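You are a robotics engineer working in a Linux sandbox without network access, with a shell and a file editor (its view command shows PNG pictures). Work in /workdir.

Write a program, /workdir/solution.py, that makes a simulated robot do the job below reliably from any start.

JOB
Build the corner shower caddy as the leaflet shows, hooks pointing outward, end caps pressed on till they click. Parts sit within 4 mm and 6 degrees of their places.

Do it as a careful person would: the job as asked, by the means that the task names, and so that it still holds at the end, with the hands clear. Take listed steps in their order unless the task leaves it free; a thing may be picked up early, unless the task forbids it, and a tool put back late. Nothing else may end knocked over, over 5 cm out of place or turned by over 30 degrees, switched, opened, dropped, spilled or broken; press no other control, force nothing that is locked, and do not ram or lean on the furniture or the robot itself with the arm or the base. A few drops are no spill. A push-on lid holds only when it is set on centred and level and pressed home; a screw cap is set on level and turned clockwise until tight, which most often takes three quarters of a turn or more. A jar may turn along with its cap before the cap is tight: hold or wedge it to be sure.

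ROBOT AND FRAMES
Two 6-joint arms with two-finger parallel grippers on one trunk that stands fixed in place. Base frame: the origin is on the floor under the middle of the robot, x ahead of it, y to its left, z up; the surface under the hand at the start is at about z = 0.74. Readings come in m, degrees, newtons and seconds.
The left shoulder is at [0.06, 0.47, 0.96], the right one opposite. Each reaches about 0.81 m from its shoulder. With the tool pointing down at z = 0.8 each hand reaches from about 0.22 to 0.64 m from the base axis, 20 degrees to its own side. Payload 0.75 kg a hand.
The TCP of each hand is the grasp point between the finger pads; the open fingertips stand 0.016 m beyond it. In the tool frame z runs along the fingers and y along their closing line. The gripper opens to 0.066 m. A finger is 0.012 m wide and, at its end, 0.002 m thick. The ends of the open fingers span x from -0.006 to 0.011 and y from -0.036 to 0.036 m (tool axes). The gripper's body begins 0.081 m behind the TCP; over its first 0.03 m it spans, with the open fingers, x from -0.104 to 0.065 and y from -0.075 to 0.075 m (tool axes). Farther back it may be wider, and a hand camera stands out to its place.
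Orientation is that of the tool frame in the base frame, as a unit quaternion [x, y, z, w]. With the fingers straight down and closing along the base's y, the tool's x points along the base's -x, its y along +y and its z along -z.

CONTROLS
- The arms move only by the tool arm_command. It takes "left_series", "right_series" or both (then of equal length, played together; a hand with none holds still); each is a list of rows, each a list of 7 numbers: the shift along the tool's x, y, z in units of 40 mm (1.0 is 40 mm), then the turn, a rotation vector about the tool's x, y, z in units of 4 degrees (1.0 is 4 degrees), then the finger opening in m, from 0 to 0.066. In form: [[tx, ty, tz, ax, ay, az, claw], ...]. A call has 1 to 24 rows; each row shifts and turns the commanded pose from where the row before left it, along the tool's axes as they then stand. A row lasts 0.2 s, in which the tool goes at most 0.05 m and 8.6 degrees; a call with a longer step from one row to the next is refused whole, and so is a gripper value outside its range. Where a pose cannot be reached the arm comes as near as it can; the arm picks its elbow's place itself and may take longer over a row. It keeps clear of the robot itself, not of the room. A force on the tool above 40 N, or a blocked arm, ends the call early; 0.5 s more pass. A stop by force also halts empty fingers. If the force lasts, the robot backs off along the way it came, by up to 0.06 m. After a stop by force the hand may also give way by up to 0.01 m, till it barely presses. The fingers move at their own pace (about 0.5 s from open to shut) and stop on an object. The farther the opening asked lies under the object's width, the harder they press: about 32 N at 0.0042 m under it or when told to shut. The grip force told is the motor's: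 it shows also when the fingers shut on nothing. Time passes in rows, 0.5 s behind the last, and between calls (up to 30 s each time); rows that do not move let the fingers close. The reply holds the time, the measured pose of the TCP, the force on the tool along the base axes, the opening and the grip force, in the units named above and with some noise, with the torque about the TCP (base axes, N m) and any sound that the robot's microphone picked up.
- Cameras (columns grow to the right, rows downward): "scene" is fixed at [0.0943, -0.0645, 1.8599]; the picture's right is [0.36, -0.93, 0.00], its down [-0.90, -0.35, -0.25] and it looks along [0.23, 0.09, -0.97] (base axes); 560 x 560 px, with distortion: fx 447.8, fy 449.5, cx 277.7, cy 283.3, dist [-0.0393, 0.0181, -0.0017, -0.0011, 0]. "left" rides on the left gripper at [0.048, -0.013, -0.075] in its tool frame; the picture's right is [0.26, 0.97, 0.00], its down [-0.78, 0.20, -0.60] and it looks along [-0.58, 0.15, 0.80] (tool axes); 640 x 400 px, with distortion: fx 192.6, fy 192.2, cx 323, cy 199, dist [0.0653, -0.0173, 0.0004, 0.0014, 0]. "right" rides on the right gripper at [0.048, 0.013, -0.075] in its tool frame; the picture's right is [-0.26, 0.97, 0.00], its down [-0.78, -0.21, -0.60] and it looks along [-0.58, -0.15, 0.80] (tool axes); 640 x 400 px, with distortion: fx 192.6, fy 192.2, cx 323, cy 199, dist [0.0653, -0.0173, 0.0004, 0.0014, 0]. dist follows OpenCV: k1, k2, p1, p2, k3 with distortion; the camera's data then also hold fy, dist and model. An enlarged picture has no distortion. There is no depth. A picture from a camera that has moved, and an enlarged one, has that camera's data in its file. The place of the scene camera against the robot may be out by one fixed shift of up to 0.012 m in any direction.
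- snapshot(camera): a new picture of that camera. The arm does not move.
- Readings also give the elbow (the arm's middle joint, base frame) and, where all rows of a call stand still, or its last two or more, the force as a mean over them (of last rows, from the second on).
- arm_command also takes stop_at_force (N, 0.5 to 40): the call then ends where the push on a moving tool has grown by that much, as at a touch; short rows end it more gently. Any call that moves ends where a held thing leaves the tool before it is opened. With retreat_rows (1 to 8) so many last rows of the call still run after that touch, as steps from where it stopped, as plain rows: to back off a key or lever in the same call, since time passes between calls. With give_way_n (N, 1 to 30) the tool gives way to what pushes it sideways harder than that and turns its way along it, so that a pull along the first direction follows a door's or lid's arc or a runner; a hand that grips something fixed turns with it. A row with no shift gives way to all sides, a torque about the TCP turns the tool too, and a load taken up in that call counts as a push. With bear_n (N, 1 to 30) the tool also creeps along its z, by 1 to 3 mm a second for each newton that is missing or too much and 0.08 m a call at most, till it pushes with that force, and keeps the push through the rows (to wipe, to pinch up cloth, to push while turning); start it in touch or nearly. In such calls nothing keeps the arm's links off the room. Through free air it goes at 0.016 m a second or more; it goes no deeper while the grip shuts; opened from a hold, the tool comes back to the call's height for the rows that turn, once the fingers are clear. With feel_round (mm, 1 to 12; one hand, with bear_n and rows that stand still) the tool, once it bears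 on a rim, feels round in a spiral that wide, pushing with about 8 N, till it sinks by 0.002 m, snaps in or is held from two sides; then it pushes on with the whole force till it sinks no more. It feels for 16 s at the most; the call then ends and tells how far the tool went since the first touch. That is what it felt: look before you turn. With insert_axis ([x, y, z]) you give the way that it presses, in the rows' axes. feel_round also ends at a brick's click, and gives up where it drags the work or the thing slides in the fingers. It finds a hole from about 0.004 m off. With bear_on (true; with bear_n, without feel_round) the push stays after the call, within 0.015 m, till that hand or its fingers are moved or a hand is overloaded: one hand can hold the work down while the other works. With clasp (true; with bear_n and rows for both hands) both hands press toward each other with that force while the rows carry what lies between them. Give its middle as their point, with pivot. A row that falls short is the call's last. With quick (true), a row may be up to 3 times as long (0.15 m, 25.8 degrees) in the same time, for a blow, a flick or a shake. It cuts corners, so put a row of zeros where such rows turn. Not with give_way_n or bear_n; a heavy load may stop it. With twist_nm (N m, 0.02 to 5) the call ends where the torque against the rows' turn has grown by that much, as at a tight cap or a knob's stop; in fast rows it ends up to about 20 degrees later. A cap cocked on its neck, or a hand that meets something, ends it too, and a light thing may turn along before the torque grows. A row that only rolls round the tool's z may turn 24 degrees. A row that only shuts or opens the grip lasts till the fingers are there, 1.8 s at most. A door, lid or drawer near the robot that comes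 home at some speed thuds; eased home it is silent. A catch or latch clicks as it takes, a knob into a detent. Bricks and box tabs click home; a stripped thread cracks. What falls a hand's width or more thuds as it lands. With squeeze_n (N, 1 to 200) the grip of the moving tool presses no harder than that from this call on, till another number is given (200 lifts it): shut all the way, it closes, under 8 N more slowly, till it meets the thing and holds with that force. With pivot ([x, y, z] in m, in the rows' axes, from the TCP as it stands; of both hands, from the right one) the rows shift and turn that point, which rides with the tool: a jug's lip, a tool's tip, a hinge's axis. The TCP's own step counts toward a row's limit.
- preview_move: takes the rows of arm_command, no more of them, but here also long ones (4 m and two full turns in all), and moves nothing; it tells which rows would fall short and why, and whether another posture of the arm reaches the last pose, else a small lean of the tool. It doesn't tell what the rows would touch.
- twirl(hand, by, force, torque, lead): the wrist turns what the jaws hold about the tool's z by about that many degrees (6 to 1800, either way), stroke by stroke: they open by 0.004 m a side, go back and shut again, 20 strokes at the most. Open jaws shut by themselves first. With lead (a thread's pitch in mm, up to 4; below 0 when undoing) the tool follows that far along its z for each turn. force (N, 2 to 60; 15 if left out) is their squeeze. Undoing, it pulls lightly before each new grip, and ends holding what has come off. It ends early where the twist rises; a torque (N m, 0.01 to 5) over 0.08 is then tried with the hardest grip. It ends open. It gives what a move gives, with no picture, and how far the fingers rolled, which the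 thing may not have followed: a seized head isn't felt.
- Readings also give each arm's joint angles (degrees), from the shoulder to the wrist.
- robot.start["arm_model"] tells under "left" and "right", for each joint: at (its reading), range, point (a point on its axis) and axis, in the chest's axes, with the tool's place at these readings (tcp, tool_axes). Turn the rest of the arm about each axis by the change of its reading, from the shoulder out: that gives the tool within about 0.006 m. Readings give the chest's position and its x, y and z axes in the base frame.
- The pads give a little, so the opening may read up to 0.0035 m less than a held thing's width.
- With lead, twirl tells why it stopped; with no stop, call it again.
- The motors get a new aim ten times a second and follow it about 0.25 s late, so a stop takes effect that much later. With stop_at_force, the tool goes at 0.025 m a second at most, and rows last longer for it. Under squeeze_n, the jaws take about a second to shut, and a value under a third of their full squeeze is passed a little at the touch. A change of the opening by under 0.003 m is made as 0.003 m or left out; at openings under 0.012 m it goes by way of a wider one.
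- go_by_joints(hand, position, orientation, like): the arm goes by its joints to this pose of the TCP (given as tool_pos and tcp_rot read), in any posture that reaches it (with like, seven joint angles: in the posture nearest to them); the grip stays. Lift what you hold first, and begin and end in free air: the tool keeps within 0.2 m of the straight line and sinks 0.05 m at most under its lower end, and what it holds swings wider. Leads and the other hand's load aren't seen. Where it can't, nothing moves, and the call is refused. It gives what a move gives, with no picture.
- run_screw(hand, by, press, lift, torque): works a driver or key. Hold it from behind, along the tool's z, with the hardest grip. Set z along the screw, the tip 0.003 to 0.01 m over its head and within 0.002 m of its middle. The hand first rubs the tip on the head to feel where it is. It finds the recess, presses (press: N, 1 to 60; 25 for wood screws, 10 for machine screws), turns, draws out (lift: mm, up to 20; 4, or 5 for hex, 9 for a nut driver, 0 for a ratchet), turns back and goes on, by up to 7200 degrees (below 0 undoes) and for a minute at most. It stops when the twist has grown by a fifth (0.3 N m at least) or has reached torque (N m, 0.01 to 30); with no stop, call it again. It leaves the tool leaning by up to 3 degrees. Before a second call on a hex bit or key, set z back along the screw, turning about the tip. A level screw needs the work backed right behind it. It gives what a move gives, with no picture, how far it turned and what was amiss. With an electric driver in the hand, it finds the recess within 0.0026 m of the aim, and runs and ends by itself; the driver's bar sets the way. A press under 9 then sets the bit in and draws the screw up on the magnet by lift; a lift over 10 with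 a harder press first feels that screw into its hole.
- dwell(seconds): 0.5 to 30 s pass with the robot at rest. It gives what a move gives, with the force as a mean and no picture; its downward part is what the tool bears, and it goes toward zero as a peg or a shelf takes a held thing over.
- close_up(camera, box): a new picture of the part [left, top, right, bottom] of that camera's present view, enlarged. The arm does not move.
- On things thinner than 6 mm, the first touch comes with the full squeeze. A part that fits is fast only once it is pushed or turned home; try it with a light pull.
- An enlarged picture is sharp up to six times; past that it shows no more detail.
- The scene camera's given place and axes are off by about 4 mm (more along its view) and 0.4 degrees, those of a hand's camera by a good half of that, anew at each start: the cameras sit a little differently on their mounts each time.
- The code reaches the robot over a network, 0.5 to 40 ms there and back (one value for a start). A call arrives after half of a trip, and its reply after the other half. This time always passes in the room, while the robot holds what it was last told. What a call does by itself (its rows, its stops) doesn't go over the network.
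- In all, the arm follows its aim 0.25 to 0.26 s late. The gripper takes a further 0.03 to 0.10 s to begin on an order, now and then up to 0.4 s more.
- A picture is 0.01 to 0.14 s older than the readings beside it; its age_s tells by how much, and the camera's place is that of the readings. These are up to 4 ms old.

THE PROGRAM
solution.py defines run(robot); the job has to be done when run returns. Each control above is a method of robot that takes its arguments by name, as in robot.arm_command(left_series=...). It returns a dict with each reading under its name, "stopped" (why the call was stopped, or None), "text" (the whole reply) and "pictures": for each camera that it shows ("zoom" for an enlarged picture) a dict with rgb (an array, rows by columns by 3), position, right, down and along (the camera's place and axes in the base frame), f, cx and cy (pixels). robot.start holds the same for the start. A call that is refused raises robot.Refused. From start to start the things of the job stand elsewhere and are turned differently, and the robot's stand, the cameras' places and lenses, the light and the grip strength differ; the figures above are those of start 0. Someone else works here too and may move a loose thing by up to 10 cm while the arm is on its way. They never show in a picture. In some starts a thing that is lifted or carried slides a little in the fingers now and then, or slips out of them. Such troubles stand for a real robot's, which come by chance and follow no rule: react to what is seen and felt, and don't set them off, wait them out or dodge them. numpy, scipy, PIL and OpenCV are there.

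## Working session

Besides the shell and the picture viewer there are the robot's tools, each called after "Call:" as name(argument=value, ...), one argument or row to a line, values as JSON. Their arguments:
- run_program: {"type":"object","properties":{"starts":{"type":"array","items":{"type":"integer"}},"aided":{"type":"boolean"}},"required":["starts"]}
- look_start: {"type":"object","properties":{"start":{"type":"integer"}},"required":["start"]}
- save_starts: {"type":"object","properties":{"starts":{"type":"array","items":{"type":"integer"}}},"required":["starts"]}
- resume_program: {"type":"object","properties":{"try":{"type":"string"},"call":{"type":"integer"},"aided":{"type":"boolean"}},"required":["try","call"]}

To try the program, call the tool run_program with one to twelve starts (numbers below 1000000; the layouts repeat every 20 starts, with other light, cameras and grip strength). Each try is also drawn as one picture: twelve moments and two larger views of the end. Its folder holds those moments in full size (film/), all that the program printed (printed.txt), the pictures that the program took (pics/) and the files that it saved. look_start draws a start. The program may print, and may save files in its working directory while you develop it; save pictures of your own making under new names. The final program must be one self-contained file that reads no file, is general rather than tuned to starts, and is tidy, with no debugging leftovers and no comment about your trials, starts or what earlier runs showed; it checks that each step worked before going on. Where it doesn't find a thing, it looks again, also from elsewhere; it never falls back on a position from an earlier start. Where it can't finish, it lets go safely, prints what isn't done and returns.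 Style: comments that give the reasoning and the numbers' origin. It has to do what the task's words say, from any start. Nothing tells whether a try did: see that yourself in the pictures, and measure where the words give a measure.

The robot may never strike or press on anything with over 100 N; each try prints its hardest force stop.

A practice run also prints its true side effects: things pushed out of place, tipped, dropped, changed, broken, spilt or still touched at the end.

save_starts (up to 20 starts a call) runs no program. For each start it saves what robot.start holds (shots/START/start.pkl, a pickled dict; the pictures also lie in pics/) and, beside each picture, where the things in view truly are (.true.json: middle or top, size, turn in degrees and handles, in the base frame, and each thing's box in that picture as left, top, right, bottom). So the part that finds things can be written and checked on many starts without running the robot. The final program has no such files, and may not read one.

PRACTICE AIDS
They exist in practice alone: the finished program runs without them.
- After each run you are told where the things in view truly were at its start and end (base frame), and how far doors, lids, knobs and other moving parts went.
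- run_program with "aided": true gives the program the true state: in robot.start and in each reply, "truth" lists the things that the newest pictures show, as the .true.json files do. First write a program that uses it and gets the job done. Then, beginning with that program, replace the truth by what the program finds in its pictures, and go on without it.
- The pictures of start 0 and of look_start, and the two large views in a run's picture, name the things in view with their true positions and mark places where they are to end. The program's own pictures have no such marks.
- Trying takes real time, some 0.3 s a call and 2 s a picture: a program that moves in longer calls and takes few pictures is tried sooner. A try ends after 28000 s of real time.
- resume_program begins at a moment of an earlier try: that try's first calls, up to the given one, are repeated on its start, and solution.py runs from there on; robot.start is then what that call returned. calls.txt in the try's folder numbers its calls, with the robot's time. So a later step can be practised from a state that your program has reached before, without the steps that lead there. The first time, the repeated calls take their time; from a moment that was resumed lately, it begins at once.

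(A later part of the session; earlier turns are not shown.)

```bash
cd /workdir && grep -n "grid" runs/039_start58/log.txt | head -50 | cut -c1-220; sed -n 850,905p runs/039_start58/log.txt | cut -c1-200
```

```text
43:  6   16   guesses drain grid [] []
76: 10   27   guesses drain grid 0.6066136 [(array([ 0.63, -0.37]), [48, 132, 84, 168]), (array([ 0.58, -0.42]), [132, 48, 168, 84]), (array([ 0.55, -0.28]), [156, 84, 12, 48, 120])]
77: 10   28    match ['drain grid'] [0.23 0.28 0.31 0.2  0.24 0.21 0.18 0.27 0.27]
78: 10   29    match ['drain grid'] [0.34 0.49 0.42 0.38 0.48 0.47 0.38 0.44 0.32 0.39]
79: 10   30    match ['drain grid'] [0.27 0.24 0.3  0.25 0.24 0.23 0.25]
80: 10   31    match ['drain grid'] [0.36 0.33 0.36 0.31 0.35 0.36 0.34 0.31 0.27 0.27]
81: 10   31    try lead drain grid [ 0.63 -0.35]
82: 10   32    match ['drain grid'] [0.45 0.45 0.46 0.45 0.46 0.46 0.4  0.41 0.4  0.37]
83: 10   33    match ['drain grid'] [0.27 0.26 0.24 0.24 0.22 0.21 0.23]
84: 10   34    match ['drain grid'] [0.34 0.3  0.36 0.3  0.42 0.36 0.27 0.4  0.3  0.32]
85: 10   35    match ['drain grid'] [0.3  0.25 0.25 0.29 0.23 0.26 0.26 0.26 0.26 0.25]
86: 11   39    match ['drain grid'] [0.2  0.22 0.19 0.19 0.16 0.16 0.13]
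87: 11   39    CONFIRM drain grid 0.22 [ 0.57 -0.42  0.74] 0
88: 11   39    match ['drain grid'] [0.24 0.28 0.26 0.25 0.22 0.26 0.22]
89: 11   40    match ['drain grid'] [0.33 0.34 0.33 0.41 0.42 0.4  0.4  0.38 0.29 0.31]
90: 11   41    match ['drain grid'] [0.23 0.22 0.23 0.22 0.21 0.17 0.22]
91: 11   42    match ['drain grid'] [0.29 0.37 0.34 0.46 0.46 0.46 0.41 0.41 0.31 0.41]
92: 11   43    match ['drain grid'] [0.23 0.23 0.23 0.16 0.2  0.22 0.23]
93: 12   46    match ['drain grid'] [0.22 0.22 0.25 0.23 0.17 0.23 0.17]
94: 12   46    CONFIRM drain grid 0.25 [ 0.57 -0.27  0.74] 0
130: 15   63   guesses drain grid 0.54968643 [(array([ 0.39, -0.12]), [0, 96, 144, 48])]
131: 15   64    match ['drain grid'] [0.55 0.68 0.6  0.56 0.54 0.49]
132: 15   66    match ['drain grid'] [0.38 0.33 0.35 0.34 0.36 0.36 0.36 0.3  0.32 0.3 ]
133: 15   67    match ['drain grid'] [0.31 0.27 0.27 0.28 0.27 0.3  0.29 0.29 0.26 0.27]
134: 15   67    match ['drain grid'] [0.24 0.23 0.26 0.23 0.22 0.24 0.17]
135: 16   73    match ['drain grid'] [0.76 0.76 0.76 0.76 0.76 0.77 0.64 0.61 0.58 0.53]
136: 16   73    CONFIRM drain grid 0.77 [ 0.38 -0.11  0.74] 0
252: 36  144   truth drain grid [-1.45 -1.15  0.53] yaw -0.03 tilt 0.12 0
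280: 52  163 ASIDE drain grid
281: 52  164  choose drain grid 3.98 ('right', (array([-5.,  0., 24.]), 10, 46))
282: 52  164  choose drain grid 4.34 ('right', (array([-5.,  0., 24.]), 10, 46))
285: 54  169    match ['drain grid'] [0.9  0.76 0.79 0.65 0.72]
286: 54  169   look pick drain grid [0.9] rest [0.87]
287: 54  169   truth drain grid [-2.09 -0.98  0.44] yaw 0.17 tilt 0.18 0
291: 61  180    match ['drain grid'] [0.9  0.67 0.73 0.64 0.62]
292: 61  180   look hover drain grid [0.9] rest [0.9]
293: 61  180   truth drain grid [-1.34 -1.52  0.17] yaw -0.3 tilt 2.01 2
837:642 1050 FIT drain grid
838:642 1051  choose drain grid 10.18 ('right', (array([-24.,   0.,  25.]), 30, 46))
840:645 1059    match ['drain grid'] [0.89 0.77 0.74 0.69 0.65]
841:645 1060   look pick drain grid [0.89] rest [0.93]
842:645 1060   truth drain grid [-1.95 -0.63  0.55] yaw 0.14 tilt 0.15 0
847:656 1086    match ['drain grid'] [0.79 0.77 0.7  0.72 0.57]
848:656 1087   look hover drain grid [0.6 0.9] rest [0.88 0.71]
849:656 1087   truth drain grid [-2.38  5.25 -0.84] yaw 0.08 tilt 0.87 1
851:660 1107    match ['drain grid'] [0.8  0.79 0.72 0.74 0.56]
852:660 1109   look hover drain grid [0.61 0.91] rest [0.88 0.72]
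853:660 1109   truth drain grid [-1.97  6.64 -0.77] yaw -0.31 tilt 0.24 0
858:667 1139    match ['drain grid'] [0.81 0.8  0.72 0.75 0.57]
859:667 1140   look hover drain grid [0.59 0.9 ] rest [0.88 0.76]
656 1087   hover [ 2.   18.95  0.82  1.26] grip [-3.62  0.23  2.34 -0.49 -0.59 -1.1 ] width 45.1
660 1107    match ['drain grid'] [0.8  0.79 0.72 0.74 0.56]
660 1109   look hover drain grid [0.61 0.91] rest [0.88 0.72]
660 1109   truth drain grid [-1.97  6.64 -0.77] yaw -0.31 tilt 0.24 0
660 1109   hover [1.49 1.08 0.32 0.2 ] grip [-4.    0.34  3.   -0.51 -0.73 -1.08] width 45.1
662 1115     lower 16 [ 1.22 -1.27 16.42] [0.7, 1.5, 4.6]
663 1117     lower 13 [ 1.13 -0.55 14.23] [1.3, 1.1, 4.7]
664 1121     lower 7.5 [ 2.01  1.89 14.47] [3.9, 2.9, 10.9]
667 1139    match ['drain grid'] [0.81 0.8  0.72 0.75 0.57]
667 1140   look hover drain grid [0.59 0.9 ] rest [0.88 0.76]
667 1140   truth drain grid [-2.46  7.12 -0.88] yaw -0.16 tilt 0.88 1
667 1141   hover [0.44 0.18 0.98 0.07] grip [-4.21  0.3   3.22 -0.69  0.16 -0.93] width 44.9
668 1145     lower 16 [ 0.32  0.54 14.07] [9.7, 10.7, 0.5]
669 1147     lower 13 [ 0.78  1.28 14.04] [1.9, 2.0, 6.4]
670 1151     lower 7.5 [ 2.62  2.77 14.56] [3.7, 3.3, 11.7]
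673 1168    match ['drain grid'] [0.79 0.78 0.71 0.73 0.58]
673 1170   look hover drain grid [0.56 0.89] rest [0.88 0.75]
673 1170   truth drain grid [-1.87  7.91 -1.42] yaw -0.71 tilt 2.45 3
673 1171   hover [0.97 1.71 2.39 0.73] grip [-4.62  0.37  3.81 -0.18  2.55 -0.33] width 44.9
677 1185    match ['drain grid'] [0.82 0.81 0.72 0.75 0.57]
677 1186   look hover drain grid [0.61 0.91] rest [0.88 0.76]
677 1186   truth drain grid [-1.95  7.14 -0.41] yaw -0.11 tilt 0.22 0
677 1187   hover [0.3  0.32 0.12 0.19] grip [-4.34  0.34  3.37 -0.32  2.64 -0.45] width 44.9
678 1191     lower 16 [ 0.63 -0.41 16.97] [1.3, 0.2, 3.7]
679 1193     lower 13 [ 1.04  0.06 14.63] [2.0, 0.7, 6.3]
680 1196     lower 7.5 [ 2.09  1.85 14.94] [2.2, 0.4, 9.5]
683 1207    match ['drain grid'] [0.81 0.81 0.72 0.75 0.58]
683 1208   look hover drain grid [0.59 0.91] rest [0.88 0.75]
683 1208   truth drain grid [-1.94  6.93 -0.26] yaw -0.71 tilt 0.46 1
683 1208   hover [0.4  0.48 0.23 0.11] grip [-4.33  0.36  3.31 -0.27  2.68 -0.38] width 44.9
684 1213     lower 16 [ 0.14  0.36 14.7 ] [2.7, 2.5, 4.6]
685 1216     lower 13 [ 0.88  1.9  14.99] [5.4, 4.9, 8.9]
686 1220     lower 7.5 [ 1.48  2.68 15.1 ] [4.6, 3.5, 12.2]
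689 1233    match ['drain grid'] [0.81 0.8  0.73 0.75 0.58]
689 1234   look hover drain grid [0.6 0.9] rest [0.89 0.75]
689 1234   truth drain grid [-2.03  7.45 -0.42] yaw 0.13 tilt 0.63 1
689 1234   hover [0.4  0.69 0.66 0.09] grip [-4.42  0.37  3.37 -0.3   3.42 -0.29] width 44.9
690 1240     lower 16 [ 0.48  0.24 14.69] [7.3, 9.1, 1.2]
691 1243     lower 13 [ 0.55  0.44 14.66] [-1.3, -0.7, 3.4]
692 1247     lower 7.5 [ 1.3   2.17 15.04] [2.5, 1.5, 11.2]
695 1257    match ['drain grid'] [0.81 0.81 0.71 0.76 0.58]
695 1258   look hover drain grid [0.59 0.91] rest [0.89 0.76]
695 1258   truth drain grid [-2.66  6.64 -1.13] yaw 0.16 tilt 0.24 0
695 1258   hover [0.1  0.59 0.2  0.07] grip [-4.41  0.36  3.3  -0.3   3.46 -0.3 ] width 44.9
696 1263     lower 16 [ 0.35 -0.52 16.45] [1.7, 0.2, 3.9]
697 1265     lower 13 [ 0.75 -0.19 14.74] [1.7, 0.9, 5.3]
698 1268     lower 7.5 [ 1.55  2.05 14.91] [3.5, 3.2, 11.0]
699 1271 MISHAP the drain grid does not go in
701 1273 FIT drain grid
701 1273   travel right [ 0.37 -0.04  1.01] room 24.1 via 1.06 [ 46.  17.  85.  28.  54. -52.]
704 1280    match ['drain grid'] [0.8  0.77 0.71 0.72 0.56]
704 1280   look hover drain grid [0.59 0.9 ] rest [0.87 0.74]
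704 1280   truth drain grid [-2.02  7.16 -0.54] yaw 0.06 tilt 0.62 1
704 1281   hover [ 1.11 19.23  0.29  0.23] grip [-4.42  0.37  3.33 -0.11  3.49 -0.08] width 44.9
709 1294    match ['drain grid'] [0.81 0.8  0.72 0.74 0.57]
709 1294   look hover drain grid [0.6 0.9] rest [0.86 0.76]
```

```bash
cd /workdir && cat dev/s5_world.py | sed -n 1,420p
```

```text
# ---------------------------------------------------------------------------
# The table top: what lies where, as the cameras on the hands tell it
# ---------------------------------------------------------------------------

class Thing(Body):
    """A part of the kit or a holder. It looks the same after a turn by its period (0: any turn)."""

    def __init__(self, estimate, name, solids, period=360):
        super().__init__(estimate, solids)
        self.name, self.period, self.colour = name, period, solids[0].colour
        self.cloud = surface(solids, 4)
        self.middle, self.size = self.cloud.mean(0), np.cbrt(np.ptp(self.cloud, 0).prod())
        self.height = max(solid.vertices[:, 2].max() for solid in solids) / MM
        self.likenesses = [turn("z", angle) for angle in range(0, 360, period or 15)]
        self.known = self.fallen = False
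        self.seats = []  # (parent, pose) where it was last taken from and was to go
        self.loosen(np.zeros(6))

    @property
    def bottom(self):
        return apply(self.T, self.cloud)[:, 2].min()

    def loosen(self, sigma):
        """A thing's doubt is given along the room's axes, however it lies."""
        R = np.kron(np.eye(2), self.T[:3, :3])
        self.estimate.cov[self.slot, self.slot] += R.T @ np.diag(sigma ** 2 + 1e-12) @ R

    def rests(self, lean=25):
        """The ways it can stand or lie, upright first: on those faces from which such a lean lifts its middle."""
        hull, found = ConvexHull(np.concatenate([solid.vertices for solid in self.solids]) - self.middle), []
        leans = np.array([(turn("z", angle) @ turn("x", lean))[:3, 2] for angle in range(0, 360, 30)])
        for *down, depth in sorted(hull.equations, key=lambda plane: (plane[2] > -0.999, -plane[3])):
            if any(apply(turned, down) @ rest[2, :3] < -0.8 for rest in found for turned in self.likenesses):
                continue
            R = Rotation.align_vectors([-UP], [down])[0].as_matrix()
            steady = (hull.points @ R.T @ leans.T).min(0).max() < depth + 0.1 * MM
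            twin = self.name == "soap" and down[2] > 0.5  # it is the same both ways up
            if steady and not twin and (depth > -0.04 or not found):
                found.append(pose(-depth * UP - R @ self.middle, R))
        return found


def deviation(thing, T, goal):
    """How far a thing at T is from a goal: sideways and up or down in mm, and its lean and turn in degrees."""
    error = inv(goal) @ T
    return np.abs([length(error[:2, 3]) / MM, error[2, 3] / MM, tilt_of(error),
                   wrap(yaw_of(error), thing.period) if thing.period else 0.0])


def aimed(point, heading, tilt):
    """The tool at a point, its fingers leaning from straight down towards the heading by the tilt.
    The camera is then behind and under the fingers."""
    return pose(point) @ turn("z", heading) @ turn("y", 180 - tilt)


def gap_to(obstacles, points, most):
    """The gap (mm) between these points and the obstacles, as far as it matters."""
    return min(obstacles.query(points, distance_upper_bound=most * MM)[0].min() / MM, most)


def room(obstacles, points, most=25.0):
    """The gap (mm) between these points and the obstacles or the table."""
    return min(gap_to(obstacles, points, most), (points[:, 2].min() - TABLE_Z) / MM)


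def outline(view, bodies, colour=None):
    """A mask of the pixels that the bodies cover, or only their parts that have about the given colour."""
    mask = np.zeros(view.valid.shape, np.uint8)
    for body in bodies:
        T = inv(view.T) @ body.T
        for solid in body.solids:
            corners = apply(T, solid.vertices)
            corners = view.pixels(corners[corners[:, 2] > 2 * MM])
            if len(corners) > 2 and (colour is None or length(tone(solid.colour) - tone(colour)) < 0.55):
                cv2.fillConvexPoly(mask, cv2.convexHull(np.round(corners).astype(np.int32)), 1)
    return mask > 0


def resemblance(contrast, colour):
    """0 to 1: how well tones, taken against that of the table, suit a colour."""
    weight = np.array([0.5, 1, 1])  # brightness changes with the light, hue much less
    wanted = (tone(0.9 * np.array(colour)) - tone(TABLE_COLOUR)) * weight
    return np.clip(1.2 - length(contrast * weight - wanted) ** 2 / (0.7 * wanted @ wanted), 0, 1)


CELL = 0.004
PLAN = np.stack(np.meshgrid(np.arange(0.15, 0.8, CELL), np.arange(-0.68, 0.68, CELL), [TABLE_Z],
                            indexing="ij"), -1)[:, :, 0]


def stencil(points):
    """The cells inside the outline round these points, in a patch that has the origin in its middle."""
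    cells = np.round(points[:, 1::-1] / CELL).astype(np.int32)
    reach = np.abs(cells).max() + 4
    return cv2.fillConvexPoly(np.zeros((2 * reach + 1,) * 2, np.uint8), cv2.convexHull(cells + reach), 1)


def footprint(points, margin):
    """The cells of the table's plan within a margin (mm) of the outline round these points."""
    outside = np.ones(PLAN.shape[:2], np.uint8)
    cells = np.round((points - PLAN[0, 0])[:, 1::-1] / CELL).astype(np.int32)
    cv2.fillConvexPoly(outside, cv2.convexHull(cells), 0)
    return cv2.distanceTransform(outside, cv2.DIST_L2, 5) * CELL <= margin * MM


class Bench:
    def __init__(self, robot):
        self.robot, self.estimate, self.things = robot, Estimate(), []
        self.left, self.right = self.arms = [Arm(robot, side, self.estimate) for side in ("left", "right")]
        self.hook_shelf = self.add("hook shelf", hook_shelf_solids())
        self.soap_shelf = self.add("soap shelf", soap_shelf_solids())
        self.base = self.add("base", base_solids())
        self.soap_pan = self.add("soap pan", pan_solids(85, 20, BLUE), 180)
        self.drip_pan = self.add("drip pan", pan_solids(110, 22, BLACK), 180)
        self.pot = self.add("brush pot", pot_solids(), 0)
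        self.soap = self.add("soap", soap_solids(), 180)
        self.grid = self.add("drain grid", grid_solids(), 180)
        self.board = self.add("board", board_solids())
        self.rack = self.add("rack", rack_solids(), 180)
        self.hooks = [self.add("hook", hook_solids()) for _ in range(2)]
        self.caps = [self.add("end cap", cap_solids(), 0) for _ in range(3)]
        self.long_legs = [self.add("long leg", leg_solids(LONG_LEG), 0) for _ in range(3)]
        self.short_legs = [self.add("short leg", leg_solids(SHORT_LEG), 0) for _ in range(3)]
        self.legs, self.holders = self.long_legs + self.short_legs, [self.board, self.rack]
        self.trays = [self.base, self.hook_shelf, self.soap_shelf]
        for thing, place in zip(self.hooks + self.caps, BOARD_HOOKS + BOARD_CAPS):
            thing.put(self.board, place, spread(1, 0.3, 0.5, 2))
        self.table, self.table_tone, self.leads = np.zeros(PLAN.shape[:2], bool), {}, []

    def add(self, *description):
        self.things.append(Thing(self.estimate, *description))
        return self.things[-1]

    def known(self):
        return [thing for thing in self.things if thing.known]

    def standing(self):
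        return [thing for thing in self.known() if not any(thing.rides_on(arm.hand) for arm in self.arms)]

    def other(self, arm):
        return self.left if arm is self.right else self.right

    def photo(self, arm):
        return View(self.robot.snapshot(camera=arm.side)["pictures"][arm.side], arm.camera)

    def close_up(self, arm, points, margin=12.0):
        """An enlarged picture that takes in these points and a margin (mm) round them."""
        lens = self.robot.start["pictures"][arm.side]
        size = np.array(lens["rgb"].shape[1::-1])
        points = apply(inv(arm.camera.T), points)
        depth = np.maximum(points[:, 2:], 0.03)
        pixels = np.clip(points[:, :2] / depth * lens["f"] + [lens["cx"], lens["cy"]], 0, size)
        rim = margin * MM * lens["f"] / np.median(depth)
        # Pictures are sharp up to six times.
        box = size * np.clip(np.max((np.ptp(pixels, 0) + 2 * rim) / size), 1 / 5, 0.8)
        corner = np.clip((pixels.min(0) + pixels.max(0) - box) / 2, 0, size - box)
        reply = self.robot.close_up(camera=arm.side, box=np.round(np.r_[corner, corner + box]).astype(int).tolist())
        return View(reply["pictures"]["zoom"], arm.camera)

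    def scenery(self, view):
        """All the known bodies that may show in a view."""
        return (self.known() + [arm.fingers for arm in self.arms]
                + [arm.hand for arm in self.arms if arm.camera is not view.camera])

    def sights(self, views, wanted):
        return [(view, list(wanted), self.scenery(view)) for view in views]

    def support(self, views, things):
        """For each thing: the share of its expected edges that the views bear out, and their number."""
        found, count = sum(Lines(*sight, spacing=4.0).support() for sight in self.sights(views, things))
        return found / np.maximum(count, 1), count

    def agreement(self, views, *groups):
        """The share of a group's edges that is borne out; for several groups, the mean over those in view."""
        found, count = np.transpose([(share @ count, count.sum())
                                     for share, count in (self.support(views, group) for group in groups if group)])
        return np.average(found / (count + 4), weights=np.clip(count / 60, 0.01, 1))

    def match(self, views, wanted, *judged, reaches=(5, 2.5, 1.2), enough=0.78):
        """Fit the wanted things. While the judged ones agree badly, search for a better fit,
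        by turns far and wide and close round the best so far."""
        sights, start, fits = self.sights(views, wanted), self.estimate.save(), []

        def best_after(guess, fins=0):
            self.estimate.restore(start)
            self.grid.anchor = self.grid.anchor @ shift(fins * FIN_PITCH)
            self.estimate.fit(sights, reaches, guess)
            fits.append((self.agreement(views, *judged) - 0.02 * bool(fins), self.estimate.save()))
            return max(fits, key=lambda fit: fit[0])

        most, best = best_after(None)
        for boldness, farthest in ((1.2, np.inf), (2, 3), (2.2, np.inf), (2, 5), (2, 2)):
            if most <= enough and (most >= 0.3 or farthest == np.inf):
                self.estimate.restore(start)
                self.estimate.state = (start if farthest == np.inf else best)[0].copy()
                most, best = best_after(self.estimate.search(sights, boldness, farthest))
        if judged[0] == [self.grid]:  # most of its edges fit just as well a fin or two farther on
            most, best = [best_after(best[0], fins) for fins in (1, -1, 2, -2)][-1]
        self.estimate.restore(best)
        # A poor fit may be a false one, so it leaves much of the doubt.
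        self.estimate.cov += np.clip((0.85 - most) / 0.4, 0, 1) ** 2 * (start[1] - best[1])
        dev.note('   match', [getattr(t, 'name', 0) for t in judged[0]][:2], np.array([f[0] for f in fits]))  #D
        dev.fits = [f[0] for f in fits]  #D
        return most

    def plan_view(self, view, image, height):
        """An image redrawn as seen from above, true to scale at a height over the table."""
        points = apply(inv(view.T), PLAN + height * UP)
        pixels = np.where(points[..., 2:] > 0.05, np.clip(view.pixels(points), -9, 9999), -9)
        return cv2.remap(image.astype(np.float32), pixels.astype(np.float32), None, cv2.INTER_LINEAR)

    @staticmethod
    def well_seen(view, points):
        """Near enough, and seen steeply enough, to tell the small parts apart."""
        rays = view.T[:3, 3] - points
        return (length(rays) < 0.52) & (unit(rays)[..., 2] > 0.6)

    def contrast(self, view):
        """Each pixel's tone against that of the bare table, and which pixels nothing known covers."""
        free = view.valid & ~outline(view, self.scenery(view))
        tones = tone(view.slopes(0.8)[0])
        middle = (np.abs(PLAN[..., 0] - 0.48) < 0.16) & (np.abs(PLAN[..., 1]) < 0.55)
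        middle &= self.plan_view(view, free, 0) > 0.99
        if middle.sum() * CELL ** 2 > 0.04:  # a close-up shows too little of the table
            self.table_tone[view.camera] = np.median(self.plan_view(view, tones, 0)[middle], 0)
        return tones - self.table_tone.get(view.camera, tone(TABLE_COLOUR)), free

    def table_top(self):
        """The cells within the outline round all the bare table seen so far."""
        bare = cv2.morphologyEx(self.table.astype(np.uint8), cv2.MORPH_OPEN, np.ones((7, 7))) > 0
        return footprint(PLAN[bare], 10) if bare.any() else bare

    def off_limits(self):
        """The cells that are not known to be table, such as the leaflet's, or are within 12 mm of such."""
        table = cv2.morphologyEx(self.table.astype(np.uint8), cv2.MORPH_CLOSE, np.ones((5, 5)))
        return cv2.erode(table, np.ones((7, 7)), borderValue=0) == 0

    def guesses(self, thing, view):
        """Patches on the table with the thing's colour and outline, and for each the poses that would suit it."""
        contrast, free = self.contrast(view)
        plan = self.plan_view(view, resemblance(contrast, thing.colour) * free, np.median(thing.cloud[:, 2]))
        near, found = self.well_seen(view, PLAN) & self.table_top(), []
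        for T in (turn("z", yaw) for yaw in range(0, thing.period or 1, 12)):
            shape = stencil(apply(T, thing.cloud)).astype(np.float32)
            border = cv2.dilate(shape, np.ones((7, 7))) - shape
            response = cv2.filter2D(plan, -1, shape / shape.sum() - 0.7 * border / border.sum(),
                                    borderType=cv2.BORDER_CONSTANT)
            peaks = near & (response > 0.25) & (response == cv2.dilate(response, np.ones((15, 15))))
            found += [(value, pose(point) @ T) for value, point in zip(response[peaks], PLAN[peaks])]
        found.sort(key=lambda guess: -guess[0])
        patches, extent = [], max(0.05, 0.8 * length(thing.cloud[:, :2]).max())
        for T in (T for value, T in found if value > 0.5 * found[0][0]):
            patch = next((patch for patch in patches if length(T[:3, 3] - patch[0][:3, 3]) < extent), None)
            if patch is None:
                patches.append([T])
            elif len(patch) < 5 and all(deviation(thing, T, other)[2:].max() > 35 for other in patch):
                patch.append(T)
        dev.note('  guesses', thing.name, found and found[0][0], [(p[0][:2, 3], [round(yaw_of(T)) for T in p]) for p in patches[:3]])  #D
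        return patches[:3]

    def group(self, thing):
        """A thing and all that stands on it."""
        return [other for other in self.things if other.rides_on(thing)]

    def lose(self, thing):
        """A thing is not where it should be. That is still the first place to look for it."""
        thing.put(None, thing.T, np.zeros(6))
        thing.fallen = thing not in (*self.holders, self.base)
        thing.seats = [(parent, T) for parent, T in thing.seats if parent and length((T - thing.T)[:2, 3]) < 0.05]
        self.leads.append((thing, np.r_[thing.T[:2, 3], max(TABLE_Z, thing.T[2, 3] - 0.04)]))
        self.mark_known(thing, False)

    def mark_known(self, thing, known=True):
        for member in self.group(thing):
            member.known = known

    def find(self, thing, arm, view):
        """Look for a thing anywhere in this wide view, and make sure of it in a close-up.
        What looks right but is partly hidden is noted as a lead for a later look."""
        start, group = self.estimate.save(), self.group(thing)
        for patch in self.guesses(thing, view):
            fits = []
            for T in patch:
                thing.put(None, T, spread(80, 0.2, 0.1, 8))
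                self.estimate.pin((view, group), 7)
                fits.append((self.match([view], group, group, reaches=(7, 4), enough=0.6), self.estimate.save()))
                self.estimate.restore(start)
            fits = [state for agreement, state in sorted(fits, key=lambda fit: -fit[0]) if agreement > 0.45]
            if fits and self.confirm(thing, arm, view, fits):
                return self.mark_known(thing)
            self.estimate.restore(start)

    def confirm(self, thing, arm, view, fits):
        self.estimate.restore(fits[0])
        group = self.group(thing)
        cloud = np.concatenate([apply(member.T, member.cloud[::3]) for member in group])
        pixels = view.pixels(apply(inv(view.T), cloud))
        columns, rows = pixels[view.inside(pixels)].astype(int).T
        if np.sum(~outline(view, [arm.fingers])[rows, columns]) < 0.95 * len(cloud):
            dev.note('   try lead', thing.name, thing.T[:2, 3])  #D
            self.leads.append((thing, thing.T[:3, 3]))
            return False
        near, results = self.close_up(arm, cloud, 16), []
        for state in fits:
            self.estimate.restore(state)
            thing.loosen(spread(4, 0, 0, 3))
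            results.append((self.match([near], self.known() + group, group), self.estimate.save()))
            if results[-1][0] > 0.75:
                break
        agreement, state = max(results, key=lambda result: result[0])
        self.estimate.restore(state)
        dev.note('   CONFIRM', thing.name, agreement, thing.T[:3, 3], round(tilt_of(thing.T)))  #D
        dev.show([near], self.known() + group, self, 'find')  #D
        # A true fit bears out about 0.85 of the edges, a look-alike up to 0.58. But the grid's fins
        # are faint from some sides, and a round thing fits many a blob.
        return agreement > (0.58 if thing is self.grid else 0.66 if thing.period else 0.73)

    def find_in_seat(self, thing, arm):
        """A thing that slips out over a seat mostly drops into it, upright or leaning, or stands beside it."""
        start, (parent, T) = self.estimate.save(), thing.seats.pop()
        view = self.close_up(arm, apply(T, thing.cloud), 25 + thing.height / 4)
        for doubt in (spread(1, 1.5, 1.5, 2), spread(4, 6, 5, 6), spread(3, 6, 14, 10), spread(18, 6, 1, 10)):
            thing.put(parent, T, doubt)
            self.match([view], self.known() + [thing], [thing], self.standing())
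            dev.note('   SEAT', thing.name, self.agreement([view], [thing]), deviation(thing, thing.T, T))  #D
            dev.show([view], self.known() + [thing], self, 'seat')  #D
            if self.agreement([view], [thing]) > 0.7:
                return self.mark_known(thing)
            self.estimate.restore(start)

    def unexplained(self, thing, view):
        """From -1 to 1: how well each pixel suits a thing's colour; 0 where something known accounts for that."""
        accounted = outline(view, self.scenery(view), thing.colour) | outline(view, [arm.fingers for arm in self.arms])
        telling = view.valid & (cv2.dilate(accounted.astype(np.uint8), np.ones((5, 5))) == 0)
        return np.float32(np.clip(5 * resemblance(self.contrast(view)[0], thing.colour) - 4, -1, 1) * telling)

    def stray_patches(self, thing, view):
        """Points behind the unexplained patches of a thing's colour and size, the nearest to where it fell first."""
        mask = cv2.morphologyEx(np.uint8(self.unexplained(thing, view) > 0.5), cv2.MORPH_CLOSE, np.ones((5, 5)))
        stats, pixels = (part[1:] for part in cv2.connectedComponentsWithStats(mask)[2:])
        rays = np.c_[(pixels - view.centre) / view.f, np.ones(len(pixels))] @ view.T[:3, :3].T
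        depth = np.minimum(cast(view, self.scenery(view), pixels)[0],
                           (view.T[2, 3] - TABLE_Z) / np.maximum(-rays[:, 2], 0.1))
        points = view.T[:3, 3] + depth[:, None] * rays
        size = np.sqrt(stats[:, cv2.CC_STAT_AREA]) * depth / view.f / thing.size
        points = points[(size > 0.3) & (size < 2.2) & (depth > 0.15) & self.well_seen(view, points)]
        away = length((points - thing.T[:3, 3])[:, :2])
        return points[np.argsort(away)][np.sort(away) < 0.4]

    def silhouette(self, thing, view, point):
        """Like unexplained, but nothing speaks against the thing where it would be hidden, or if it is a mirror."""
        pixels = np.stack(np.meshgrid(*(np.arange(2, size, 4) for size in view.size)), -1)
        depth = cast(view, self.scenery(view), pixels.reshape(-1, 2))[0].reshape(pixels.shape[:2])
        hidden = np.float32((depth < apply(inv(view.T), point)[2]) | (thing.colour is STEEL))
        return np.maximum(self.unexplained(thing, view), cv2.resize(hidden, view.valid.shape[::-1]) - 1)

    def tumbles(self, thing, views, point):
        """Of many ways in which a thing might lie or lean with its middle near a point, the few that suit
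        the views best, by its edges and by how well it fills the patch of its colour."""
        random, rests = self.estimate.random, [np.eye(4), *thing.rests(8)]
        shifts = random.normal(0, 1.5 * MM + np.ptp(thing.cloud, 0).mean() / 10, (200, 3))
        patches = [self.silhouette(thing, view, point) for view in views]

        def leant(T, degrees):
            middle = pose(apply(T, thing.middle))
            return middle @ from_vector(np.r_[0, 0, 0, random.normal(0, degrees * DEG, 3)]) @ inv(middle) @ T

        def thrown(rest):
            T = leant(turn("z", random.uniform(0, 360)) @ rest, random.choice([2, 2, 18, 70]))
            return pose(point - apply(T, thing.middle)) @ T

        def rated(T):
            thing.put(None, T, np.zeros(6))
            edges, filling = np.zeros((2, len(shifts)))
            for view, patch in zip(views, patches):
                lines = Lines(view, [thing], spacing=8.0, probe=2.5)
                covered = 8 * np.argwhere(outline(view, [thing], thing.colour)[::8, ::8].T)
                if len(lines.points) and len(covered):
                    moves = shifts @ view.T[:3, :2] * lines.scale / MM
                    edges += lines.score(lines.pixels[:, None] + moves, 4.5) / np.sqrt(len(lines.points))
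                    filling += cv2.remap(patch, np.float32(covered[:, None] + moves), None, cv2.INTER_NEAREST).sum(0)
            scores = edges * np.maximum(filling, 1)
            # Where the pictures leave it open, a thing more likely rests than leans.
            steady = max(rest[2, :3] @ T[2, :3] for rest in rests)
            return scores.max() * (1 + 0.1 * steady ** 60), pose(shifts[scores.argmax()]) @ T

        found, best = [rated(thrown(rests[trial % len(rests)])) for trial in range(1600)], []
        for degrees in (0, 8, 4):
            found += [rated(leant(T, degrees)) for T in best for _ in range(15)]
            best = []
            for _, T in sorted(found, key=lambda guess: -guess[0]):
                if len(best) < 12 and all(deviation(thing, T, other)[2:].max() > 15 for other in best):
                    best.append(T)
        return best[:6]

    def find_fallen(self, thing, arm, view):
        """A thing that has fallen may lie anyhow, and on anything. It takes a view from each hand to tell
        where and how. The second one also tells how far along the first line of sight the thing is."""
        other, size = self.other(arm), length(thing.cloud - thing.middle).max()
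        for point in self.stray_patches(thing, view)[:2]:
            self.stand_by(other, point)
            self.contrast(self.locate(other))
            line = point + np.linspace(0.1, 1.3, 25)[:, None] * size * unit(view.T[:3, 3] - point)
            views = [self.close_up(each, line[:12], 1.3 * size / MM) for each in (arm, other)]
            dev.snap(self, 'pair', (thing, views, line, dev.truth))  #D
            if self.make_out(thing, views, line):
                return self.mark_known(thing)

    def make_out(self, thing, views, line):
        eye = views[0].T
        self.match(views, self.known(), self.standing())
        line = apply(views[0].T @ inv(eye), line)
        start, fits, seen = self.estimate.save(), [], apply(inv(views[1].T), line)
        blur = thing.size / 3 * views[1].f / seen[0, 2]
        patch = cv2.GaussianBlur(self.silhouette(thing, views[1], line[5]) + 1, (0, 0), blur)
        along = cv2.remap(patch, np.float32(views[1].pixels(seen[None])), None, cv2.INTER_LINEAR)
        point = line[np.argmax(along - np.linspace(0, 0.7, len(line)) ** 2)]  # low down is likelier
        for T in self.tumbles(thing, views, point):
```

```bash
cd /workdir && cat dev/s5_world.py | sed -n 420,640p; cat dev/talias.py dev/tshape.py dev/why.py
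```

```text
        for T in self.tumbles(thing, views, point):
            self.estimate.restore(start)
            thing.put(None, T, spread(10, 10, 10, 10))
            self.estimate.fit(self.sights(views, [thing]), (5, 4, 2.5, 1.2))
            (share,), (count,) = self.support(views, [thing])
            fits.append(((share - 0.5) * np.sqrt(count), self.estimate.save()))
        self.estimate.restore(max(fits, key=lambda fit: fit[0])[1])
        thing.loosen(spread(2, 2, 4, 4))
        agreement = self.match(views, self.known() + [thing], [thing])
        dev.note('   FALLEN', thing.name, agreement, thing.T[:3, 3], round(tilt_of(thing.T)), np.array([f[0] for f in fits]), (point[2] - TABLE_Z) / MM)  #D
        dev.show(views, [thing], self, 'fallen')  #D
        dev.compare(self, [thing])  #D
        # A small thing fits many a blob, or itself the wrong way round.
        if agreement > (0.81 if thing in self.hooks + self.caps else 0.66) and thing.bottom > TABLE_Z - 0.005:
            return True
        self.estimate.restore(start)
        return False

    def locate(self, arm):
        """Take a wide picture and work out from the known things where the hand truly is."""
        view, landmarks = self.photo(arm), self.standing()
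        self.age()
        start = self.estimate.save()
        if landmarks and self.match([view], landmarks, landmarks, reaches=(7, 4, 2), enough=0.7) < 0.45:
            self.estimate.restore(start)
        any(t.fallen for t in self.missing()) and dev.snap(self, 'wide', (view, arm, self.missing(), dev.truth))  #D
        return view

    def inspect(self, thing, arms, more=np.zeros((0, 3)), others=()):
        """Take close looks at a thing, and at some more points, from these hands, and fit all that
        shows. The thing counts as much as all the given others. Returns the views."""
        views = [self.close_up(arm, np.r_[apply(thing.T, thing.cloud[::5]), more]) for arm in arms]
        self.age()
        dev.snap(self, 'look', (views, thing))  #D
        self.match(views, self.known(), [thing], [other for other in others if other is not thing], enough=0.72)
        return views

    def age(self):
        """Nothing is taken to stand quite still between two looks."""
        for thing in self.standing():
            thing.loosen(spread(0.1, 0.05, 0.05, 0.1) if thing.parent else spread(0.4, 0, 0, 0.2))

    def retire(self, arm):
        """Draw the hand back to its own side, high over the table."""
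        side = np.sign(arm.shoulder[1])
        T = aimed((0.34, side * 0.33, 1.03), -side * 27, 15)
        if length(T[:3, 3] - arm.hand.T[:3, 3]) > 0.04:
            self.travel(arm, T, may_ask=False)

    def stand_by(self, arm, point):
        """Keep out of the other hand's way, looking at its work from the side, and from farther off if need be."""
        obstacles, cloud = self.obstacles(), np.r_[HAND_CLOUD, finger_cloud(0)]
        posts = [aimed(point + 0.02 * UP, arm.bearing(point) - swing, 48) @ shift(-10, 0, -back)
                 for back in range(300, 551, 50) for swing in (27 * np.sign(arm.shoulder[1]), 0)]
        T = next((T for T in posts if arm.ease(T) > -8 and room(obstacles, apply(T, cloud)) > 15), posts[0])
        if length(T[:3, 3] - arm.hand.T[:3, 3]) > 0.04:
            self.travel(arm, T, opening=0)

    def glance(self, point, tilt=None, heading=None):
        """Look at a point from a third of a metre with the nearer hand, the more slantwise the farther
        off it is. Shut fingers leave the most of the picture free. Returns the arm and its view."""
        point = np.clip(point, [0.24, -0.56, TABLE_Z], [0.72, 0.56, TABLE_Z + 0.2])  # within both arms' reach
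        arm = min(self.arms, key=lambda arm: (arm.held is not None, length(point - arm.shoulder)))
        tilt = tilt or np.clip(75 * (length((point - arm.shoulder)[:2]) - 0.25), 0, 45)
        T = aimed(point, arm.bearing(point) if heading is None else heading, tilt) @ shift(10, 0, -300)
        obstacles = self.obstacles()
        while room(obstacles, apply(T, np.r_[HAND_CLOUD, finger_cloud(0)])) < 20:
            T = lifted(T, 20)
        if length(self.other(arm).hand.T[:2, 3] - T[:2, 3]) < 0.35:
            self.retire(self.other(arm))
        self.travel(arm, T, opening=0)
        return arm, self.locate(arm)

    def scan(self, point):
        """Note where the table shows round a point, and look there for whatever is missing."""
        arm, view = self.glance(np.array(point))
        contrast, free = self.contrast(view)
        plain = free & (np.abs(contrast[..., 0]) < 0.3) & (length(contrast[..., 1:]) < 0.06)
        self.table |= (self.plan_view(view, plain, 0) > 0.7) & self.well_seen(view, PLAN)
        for thing in self.missing():
            if thing.seats and length(thing.T[:2, 3] - point[:2]) < 0.1:
                self.find_in_seat(thing, arm)
            # The seat in the base could be taken for the drip pan itself.
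            if not thing.known and (self.base.known or thing is not self.drip_pan):
                self.find(thing, arm, view)
        dev.show([view], self.known(), self, 'survey')  #D
        fallen = [thing for thing in self.missing() if thing.fallen]
        if fallen:
            self.find_fallen(min(fallen, key=lambda thing: length(thing.T[:3, 3] - point)), arm, view)

    def missing(self):
        return [thing for thing in self.things if not thing.known and not thing.parent
                and (thing.fallen or thing not in self.legs)]

    def seek(self):
        """Follow the leads, then go over the whole table from there outwards, till nothing is missing."""
        stops = [np.array([x, y, TABLE_Z]) for x in (0.3, 0.42, 0.55) for y in (0.48, 0.27, 0.06, -0.06, -0.27, -0.48)]
        first, followed = self.leads[0][1] if self.leads else stops[0], []
        while self.missing():
            leads = [point for thing, point in self.leads
                     if not thing.known and all(length(point - done) > 0.03 for done in followed)]
            if not leads and not stops:
                raise Mishap("cannot find the " + ", ".join(thing.name for thing in self.missing()))
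            stops.sort(key=lambda stop: length(stop - first))
            followed.append(leads[0] if leads else stops.pop(0))
            # A little chance keeps a second search from taking the same pictures as the first.
            self.scan(followed[-1] + self.estimate.random.uniform(-0.015, 0.015, 3))
        self.leads.clear()

    def calibrate(self, arm):
        """The fingers are always in the same place, and so tell how the camera sits on its mount."""
        wide = View(self.robot.start["pictures"][arm.side], arm.camera)
        cloud = finger_cloud(arm.width)
        ends = self.close_up(arm, apply(arm.hand.T, cloud[cloud[:, 2] > -0.02]), 4)
        for view, doubt in ((wide, 3), (wide, 3), (ends, 1.5)):
            arm.camera.loosen(spread(doubt, doubt, 0, 0))
            self.match([view], [arm.fingers], [arm.fingers], reaches=(5, 3, 1.5), enough=0.95)
            dev.note('  CAL', arm.side, self.agreement([view], [arm.fingers]), self.estimate.state[arm.camera.slot][:3] / MM)  #D
        arm.camera.loosen(spread(0.3, 0.3, 0.2, 0.2))

    def survey(self):
        for x, y in ((0.5, 0.31), (0.52, 0.02), (0.35, 0.15), (0.35, 0.45)):
            self.scan((x, y, TABLE_Z))
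            self.scan((x, -y, TABLE_Z))
        self.seek()
        self.sort_legs()
        for thing in self.things:
            self.table |= footprint(apply(thing.T, thing.cloud), 8)

    def sort_legs(self):
        """Tell the long legs from the short ones by trying both shapes on each peg of the rack."""
        arm, _ = self.glance(self.rack.T[:3, 3] + 0.05 * UP, 30, 0)
        view = self.close_up(arm, apply(self.rack.T, [(x, 0, z) for x in (-0.135, 0.135) for z in (0, 0.134)]))
        self.match([view], self.known(), self.known())
        doubt, start = spread(1.5, 0.3, 0.5, 0), self.estimate.save()

        def trial(leg, place):
            leg.put(self.rack, self.rack.T @ place, doubt)
            agreement = self.match([view], [leg], [leg], reaches=(4, 2), enough=0.0)
            self.estimate.restore(start)
            return agreement

        scores = np.array([[trial(legs[0], place) for legs in (self.long_legs, self.short_legs)]
                           for place in RACK_PLACES])
        dev.note('legs', scores.T)  #D
        if scores.max(1).min() < 0.55:
            self.lose(self.rack)
            raise Mishap("the legs are not where the rack should have them")
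        for leg, number in zip(self.legs, np.argsort(scores[:, 1] - scores[:, 0])):
            leg.put(self.rack, self.rack.T @ RACK_PLACES[number], doubt)
            leg.known = True
        self.match([view], self.known(), self.legs, enough=0.0)
        dev.show([view], self.known(), self, 'legs')  #D
        dev.compare(self)  #D

    def forearm(self, arm, q):
        """Points along the axis of the forearm, which is 60 mm thick."""
        frames = arm.frames(q)
        return np.linspace(frames[2][:3, 3], frames[3][:3, 3], 16)

    def bulk(self, arm, T):
        """Clouds of points on an arm's hand and forearm, with its tool at T."""
        forearm = self.forearm(arm, arm.joints_for(T))
        return [apply(T, np.r_[HAND_CLOUD, finger_cloud(arm.width)]),
                *(forearm + step for step in 0.03 * np.r_[np.eye(3), -np.eye(3)])]

    def obstacles(self, without=None, more=()):
        """A search tree over all that stands on the table, and over some more clouds of points."""
        clouds = [apply(thing.T, thing.cloud) for thing in self.standing() if thing is not without]
        return cKDTree(np.concatenate([np.zeros((0, 3)), *clouds, *more]))

    def travel(self, arm, T, opening=None, may_ask=True):
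        """Rise, swing over at the least height that clears everything, and come down to T.
        If there is no such way, the other arm is asked to make room."""
        if arm.ease(T) < -8:
            raise Mishap(f"the {arm.side} arm cannot reach there")
        other, most, way = self.other(arm), -np.inf, None
        load = [apply(thing.T, thing.cloud) for thing in self.group(other.hand)]
        obstacles = self.obstacles(more=self.bulk(other, other.hand.T) + load)
        cloud = np.r_[HAND_CLOUD, finger_cloud(arm.width)[::3], finger_cloud(opening or arm.width)[::3]]
        if arm.held:
            cloud = np.r_[cloud, apply(inv(arm.hand.T) @ arm.held.T, arm.held.cloud[::4])]

        def rise(start, height):
            top = pose(max(0.02, height - start[2, 3]) * UP) @ start
            inward = pose(0.01 * unit((arm.shoulder - start[:3, 3]) * [1, 1, 0]))
            for _ in range(15):
                if arm.joints_for(top)[2] < LOWEST[2]:
                    top = inward @ top
            return arm.line(start, top, 30)

        lowest = min(arm.hand.T[2, 3], T[2, 3])
        for height in np.arange(lowest, max(lowest + 0.01, 1.17), 0.025):
            up, down, least = rise(arm.hand.T, height), rise(T, height)[::-1], np.inf
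            for q in np.linspace(up[-1], down[0], 2 + int(np.abs(up[-1] - down[0]).max() / 2.5)):
                least = min(least, room(obstacles, apply(arm.frames(q)[-1] @ arm.hand.offset, cloud)),
                            room(obstacles, self.forearm(arm, q), 60) - 30, arm.clearance(q))
                if least < most + 3:
                    break  # not worth the greater height
            else:
                most, way = least, [*up[1:], *down]
                via = height  #D
            if most > 19:
                break
        dev.note('  travel', arm.side, T[:3, 3], 'room', most, 'via', via, arm.joints_for(T).round())  #D
        if most < 6 and may_ask:
            self.retire(other)
            return self.travel(arm, T, opening, may_ask=False)
        if most < 6:
            raise Mishap(f"no free way for the {arm.side} arm")
        arm.go(way, 24 if arm.held else 36, opening)
        # Sag and friction leave the hand up to 15 mm off.
        if length(arm.miss(T, PINCH[:3, 3])) > 30:
            raise arm.halted("did not get there")
from tshape import *
import time
out=[];last=None
for d,n,kind,e in list(cases(sys.argv[1])):
    if d!=last: C={c[0]:c[3] for c in harness.calls(d)};last=d
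    tr=[t for k in (n,n-1) for t in C[k].get('truth',[]) if 'grid' in t['name']]
    if not tr: continue
    mid=np.array(tr[0]['centre']);b,views=load(d,n,e);g=b.grid;t0=time.time()
    b.match(views,b.known(),[g],enough=.72);dt=time.time()-t0
    err=(mid-apply(g.T,np.array([0,0,.0125])))@g.T[:3,0]/MM/FIN_PITCH;k0=round(err)
    s=b.estimate.save();row=[]
    for k in (0,1,-1):
        b.estimate.restore(s);g.anchor=g.anchor@shift((k0+k)*FIN_PITCH);g.loosen(spread(.5,.5,.5,.5));b.estimate.fit(b.sights(views,[g]),(2.5,1.2))
        (sh,),(c,)=b.support(views,[g]);row.append((sh,c))
    out.append((d[-10:],n,kind,err-k0,np.array(row),dt))
pickle.dump(out,open('/tmp/al_%s.pkl'%sys.argv[1][:3],'wb'))
import sys,re,pickle;sys.path.insert(0,'/workdir/dev')
from why import *
m.dev.quiet=True
def cases(pat):
    for d in sorted(glob.glob(f'/workdir/runs/{pat}')):
        L=open(d+'/log.txt').read().split('\n')
        for a,c in zip(L,L[1:]):
            g=re.match(r' *(\d+) +\d+ +look (\w+) drain grid',a);h=re.search(r'truth drain grid +\[([^]]*)\] +yaw (\S+) tilt (\S+)',c)
            if g and h:
                e=np.array(h[1].split(),float)
                if length(e)<14 and abs(e[2])<3 and abs(float(h[2]))<4 and float(h[3])<4: yield d,int(g[1]),g[2],e
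def load(d,n,e):
    b,(views,t)=m.dev.unsnap(f'{d}/v/{n:04d}_look.pkl',None);return b,views
if __name__=='__main__':
    def shape(rail,h,r,w=3.85,half=22.9):
        c=np.arange(-3.5,4)*FIN_PITCH
        return [Solid(block((x-w/2,x+w/2),(-half,half),(0,25),r),WHITE) for x in c]+[Solid(block((-35,35),y,(0,h),r),WHITE) for y in ((-half,rail-half),(half-rail,half))]
    S={'old':grid_solids(),'4,8,0':shape(4,7.8,0),'3,8,0':shape(3,7.8,0),'5,8,0':shape(5,7.8,0),'4,7,0':shape(4,7,0),'4,8,.8':shape(4,8,.8,4,23),'4,8,.4':shape(4,8,.4,4,23),'4,8,0,3.6,22.7':shape(3.6,7.8,0,3.6,22.7)}
    R={}
    for d,n,kind,e in list(cases('038*')):
        b,views=load(d,n,e)
        if length(e)>7: continue
        b.match(views,b.known(),[b.grid],enough=.72);s=b.estimate.save();row=[]
        for k,v in S.items():
            b.estimate.restore(s);b.grid.solids=v;b.grid.loosen(spread(.5,.5,.5,.5));b.estimate.fit(b.sights(views,[b.grid]),(2,1.2));row.append(b.agreement(views,[b.grid]))
        R.setdefault(kind,[]).append(row)
    print(list(S))
    for k,v in R.items(): print(k,len(v),np.mean(v,0).round(3))
import sys,glob;sys.path.insert(0,'/workdir/dev')
import harness,numpy as np
m=harness.load();globals().update(m.__dict__)
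def last(run,tag='step'): return m.dev.unsnap(sorted(glob.glob(f'/workdir/runs/{run}*/v/*{tag}*.pkl'))[-1],None)
def why(b,thing,T0,arms=None):
    ob=b.obstacles(without=thing)
    for arm in arms or b.arms:
        for h in holds(thing):
            for t in thing.likenesses[:2]:
                T=T0@t@h.tool
                if arm.ease(T)>-18: print(arm.side[0],h.text,round(yaw_of(t)),'ease',round(arm.ease(T)),round(arm.ease(lifted(T,45))),arm.joints_for(T).round(),'gap',round(min(room(ob,apply(lifted(T,u),finger_cloud(h.opening))) for u in (0,25)),1),round(room(ob,apply(T,HAND_CLOUD)),1))
```

```bash
cd /workdir && python3 mont.py /tmp/m.png 2 1 runs/039_start58/v/0667a*jpg runs/039_start58/v/0667b*jpg runs/039_start58/v/0772a*jpg runs/039_start58/v/0772b*jpg runs/039_start58/v/0786a*jpg runs/039_start58/v/0786b*jpg
```

```text
(no output)
```

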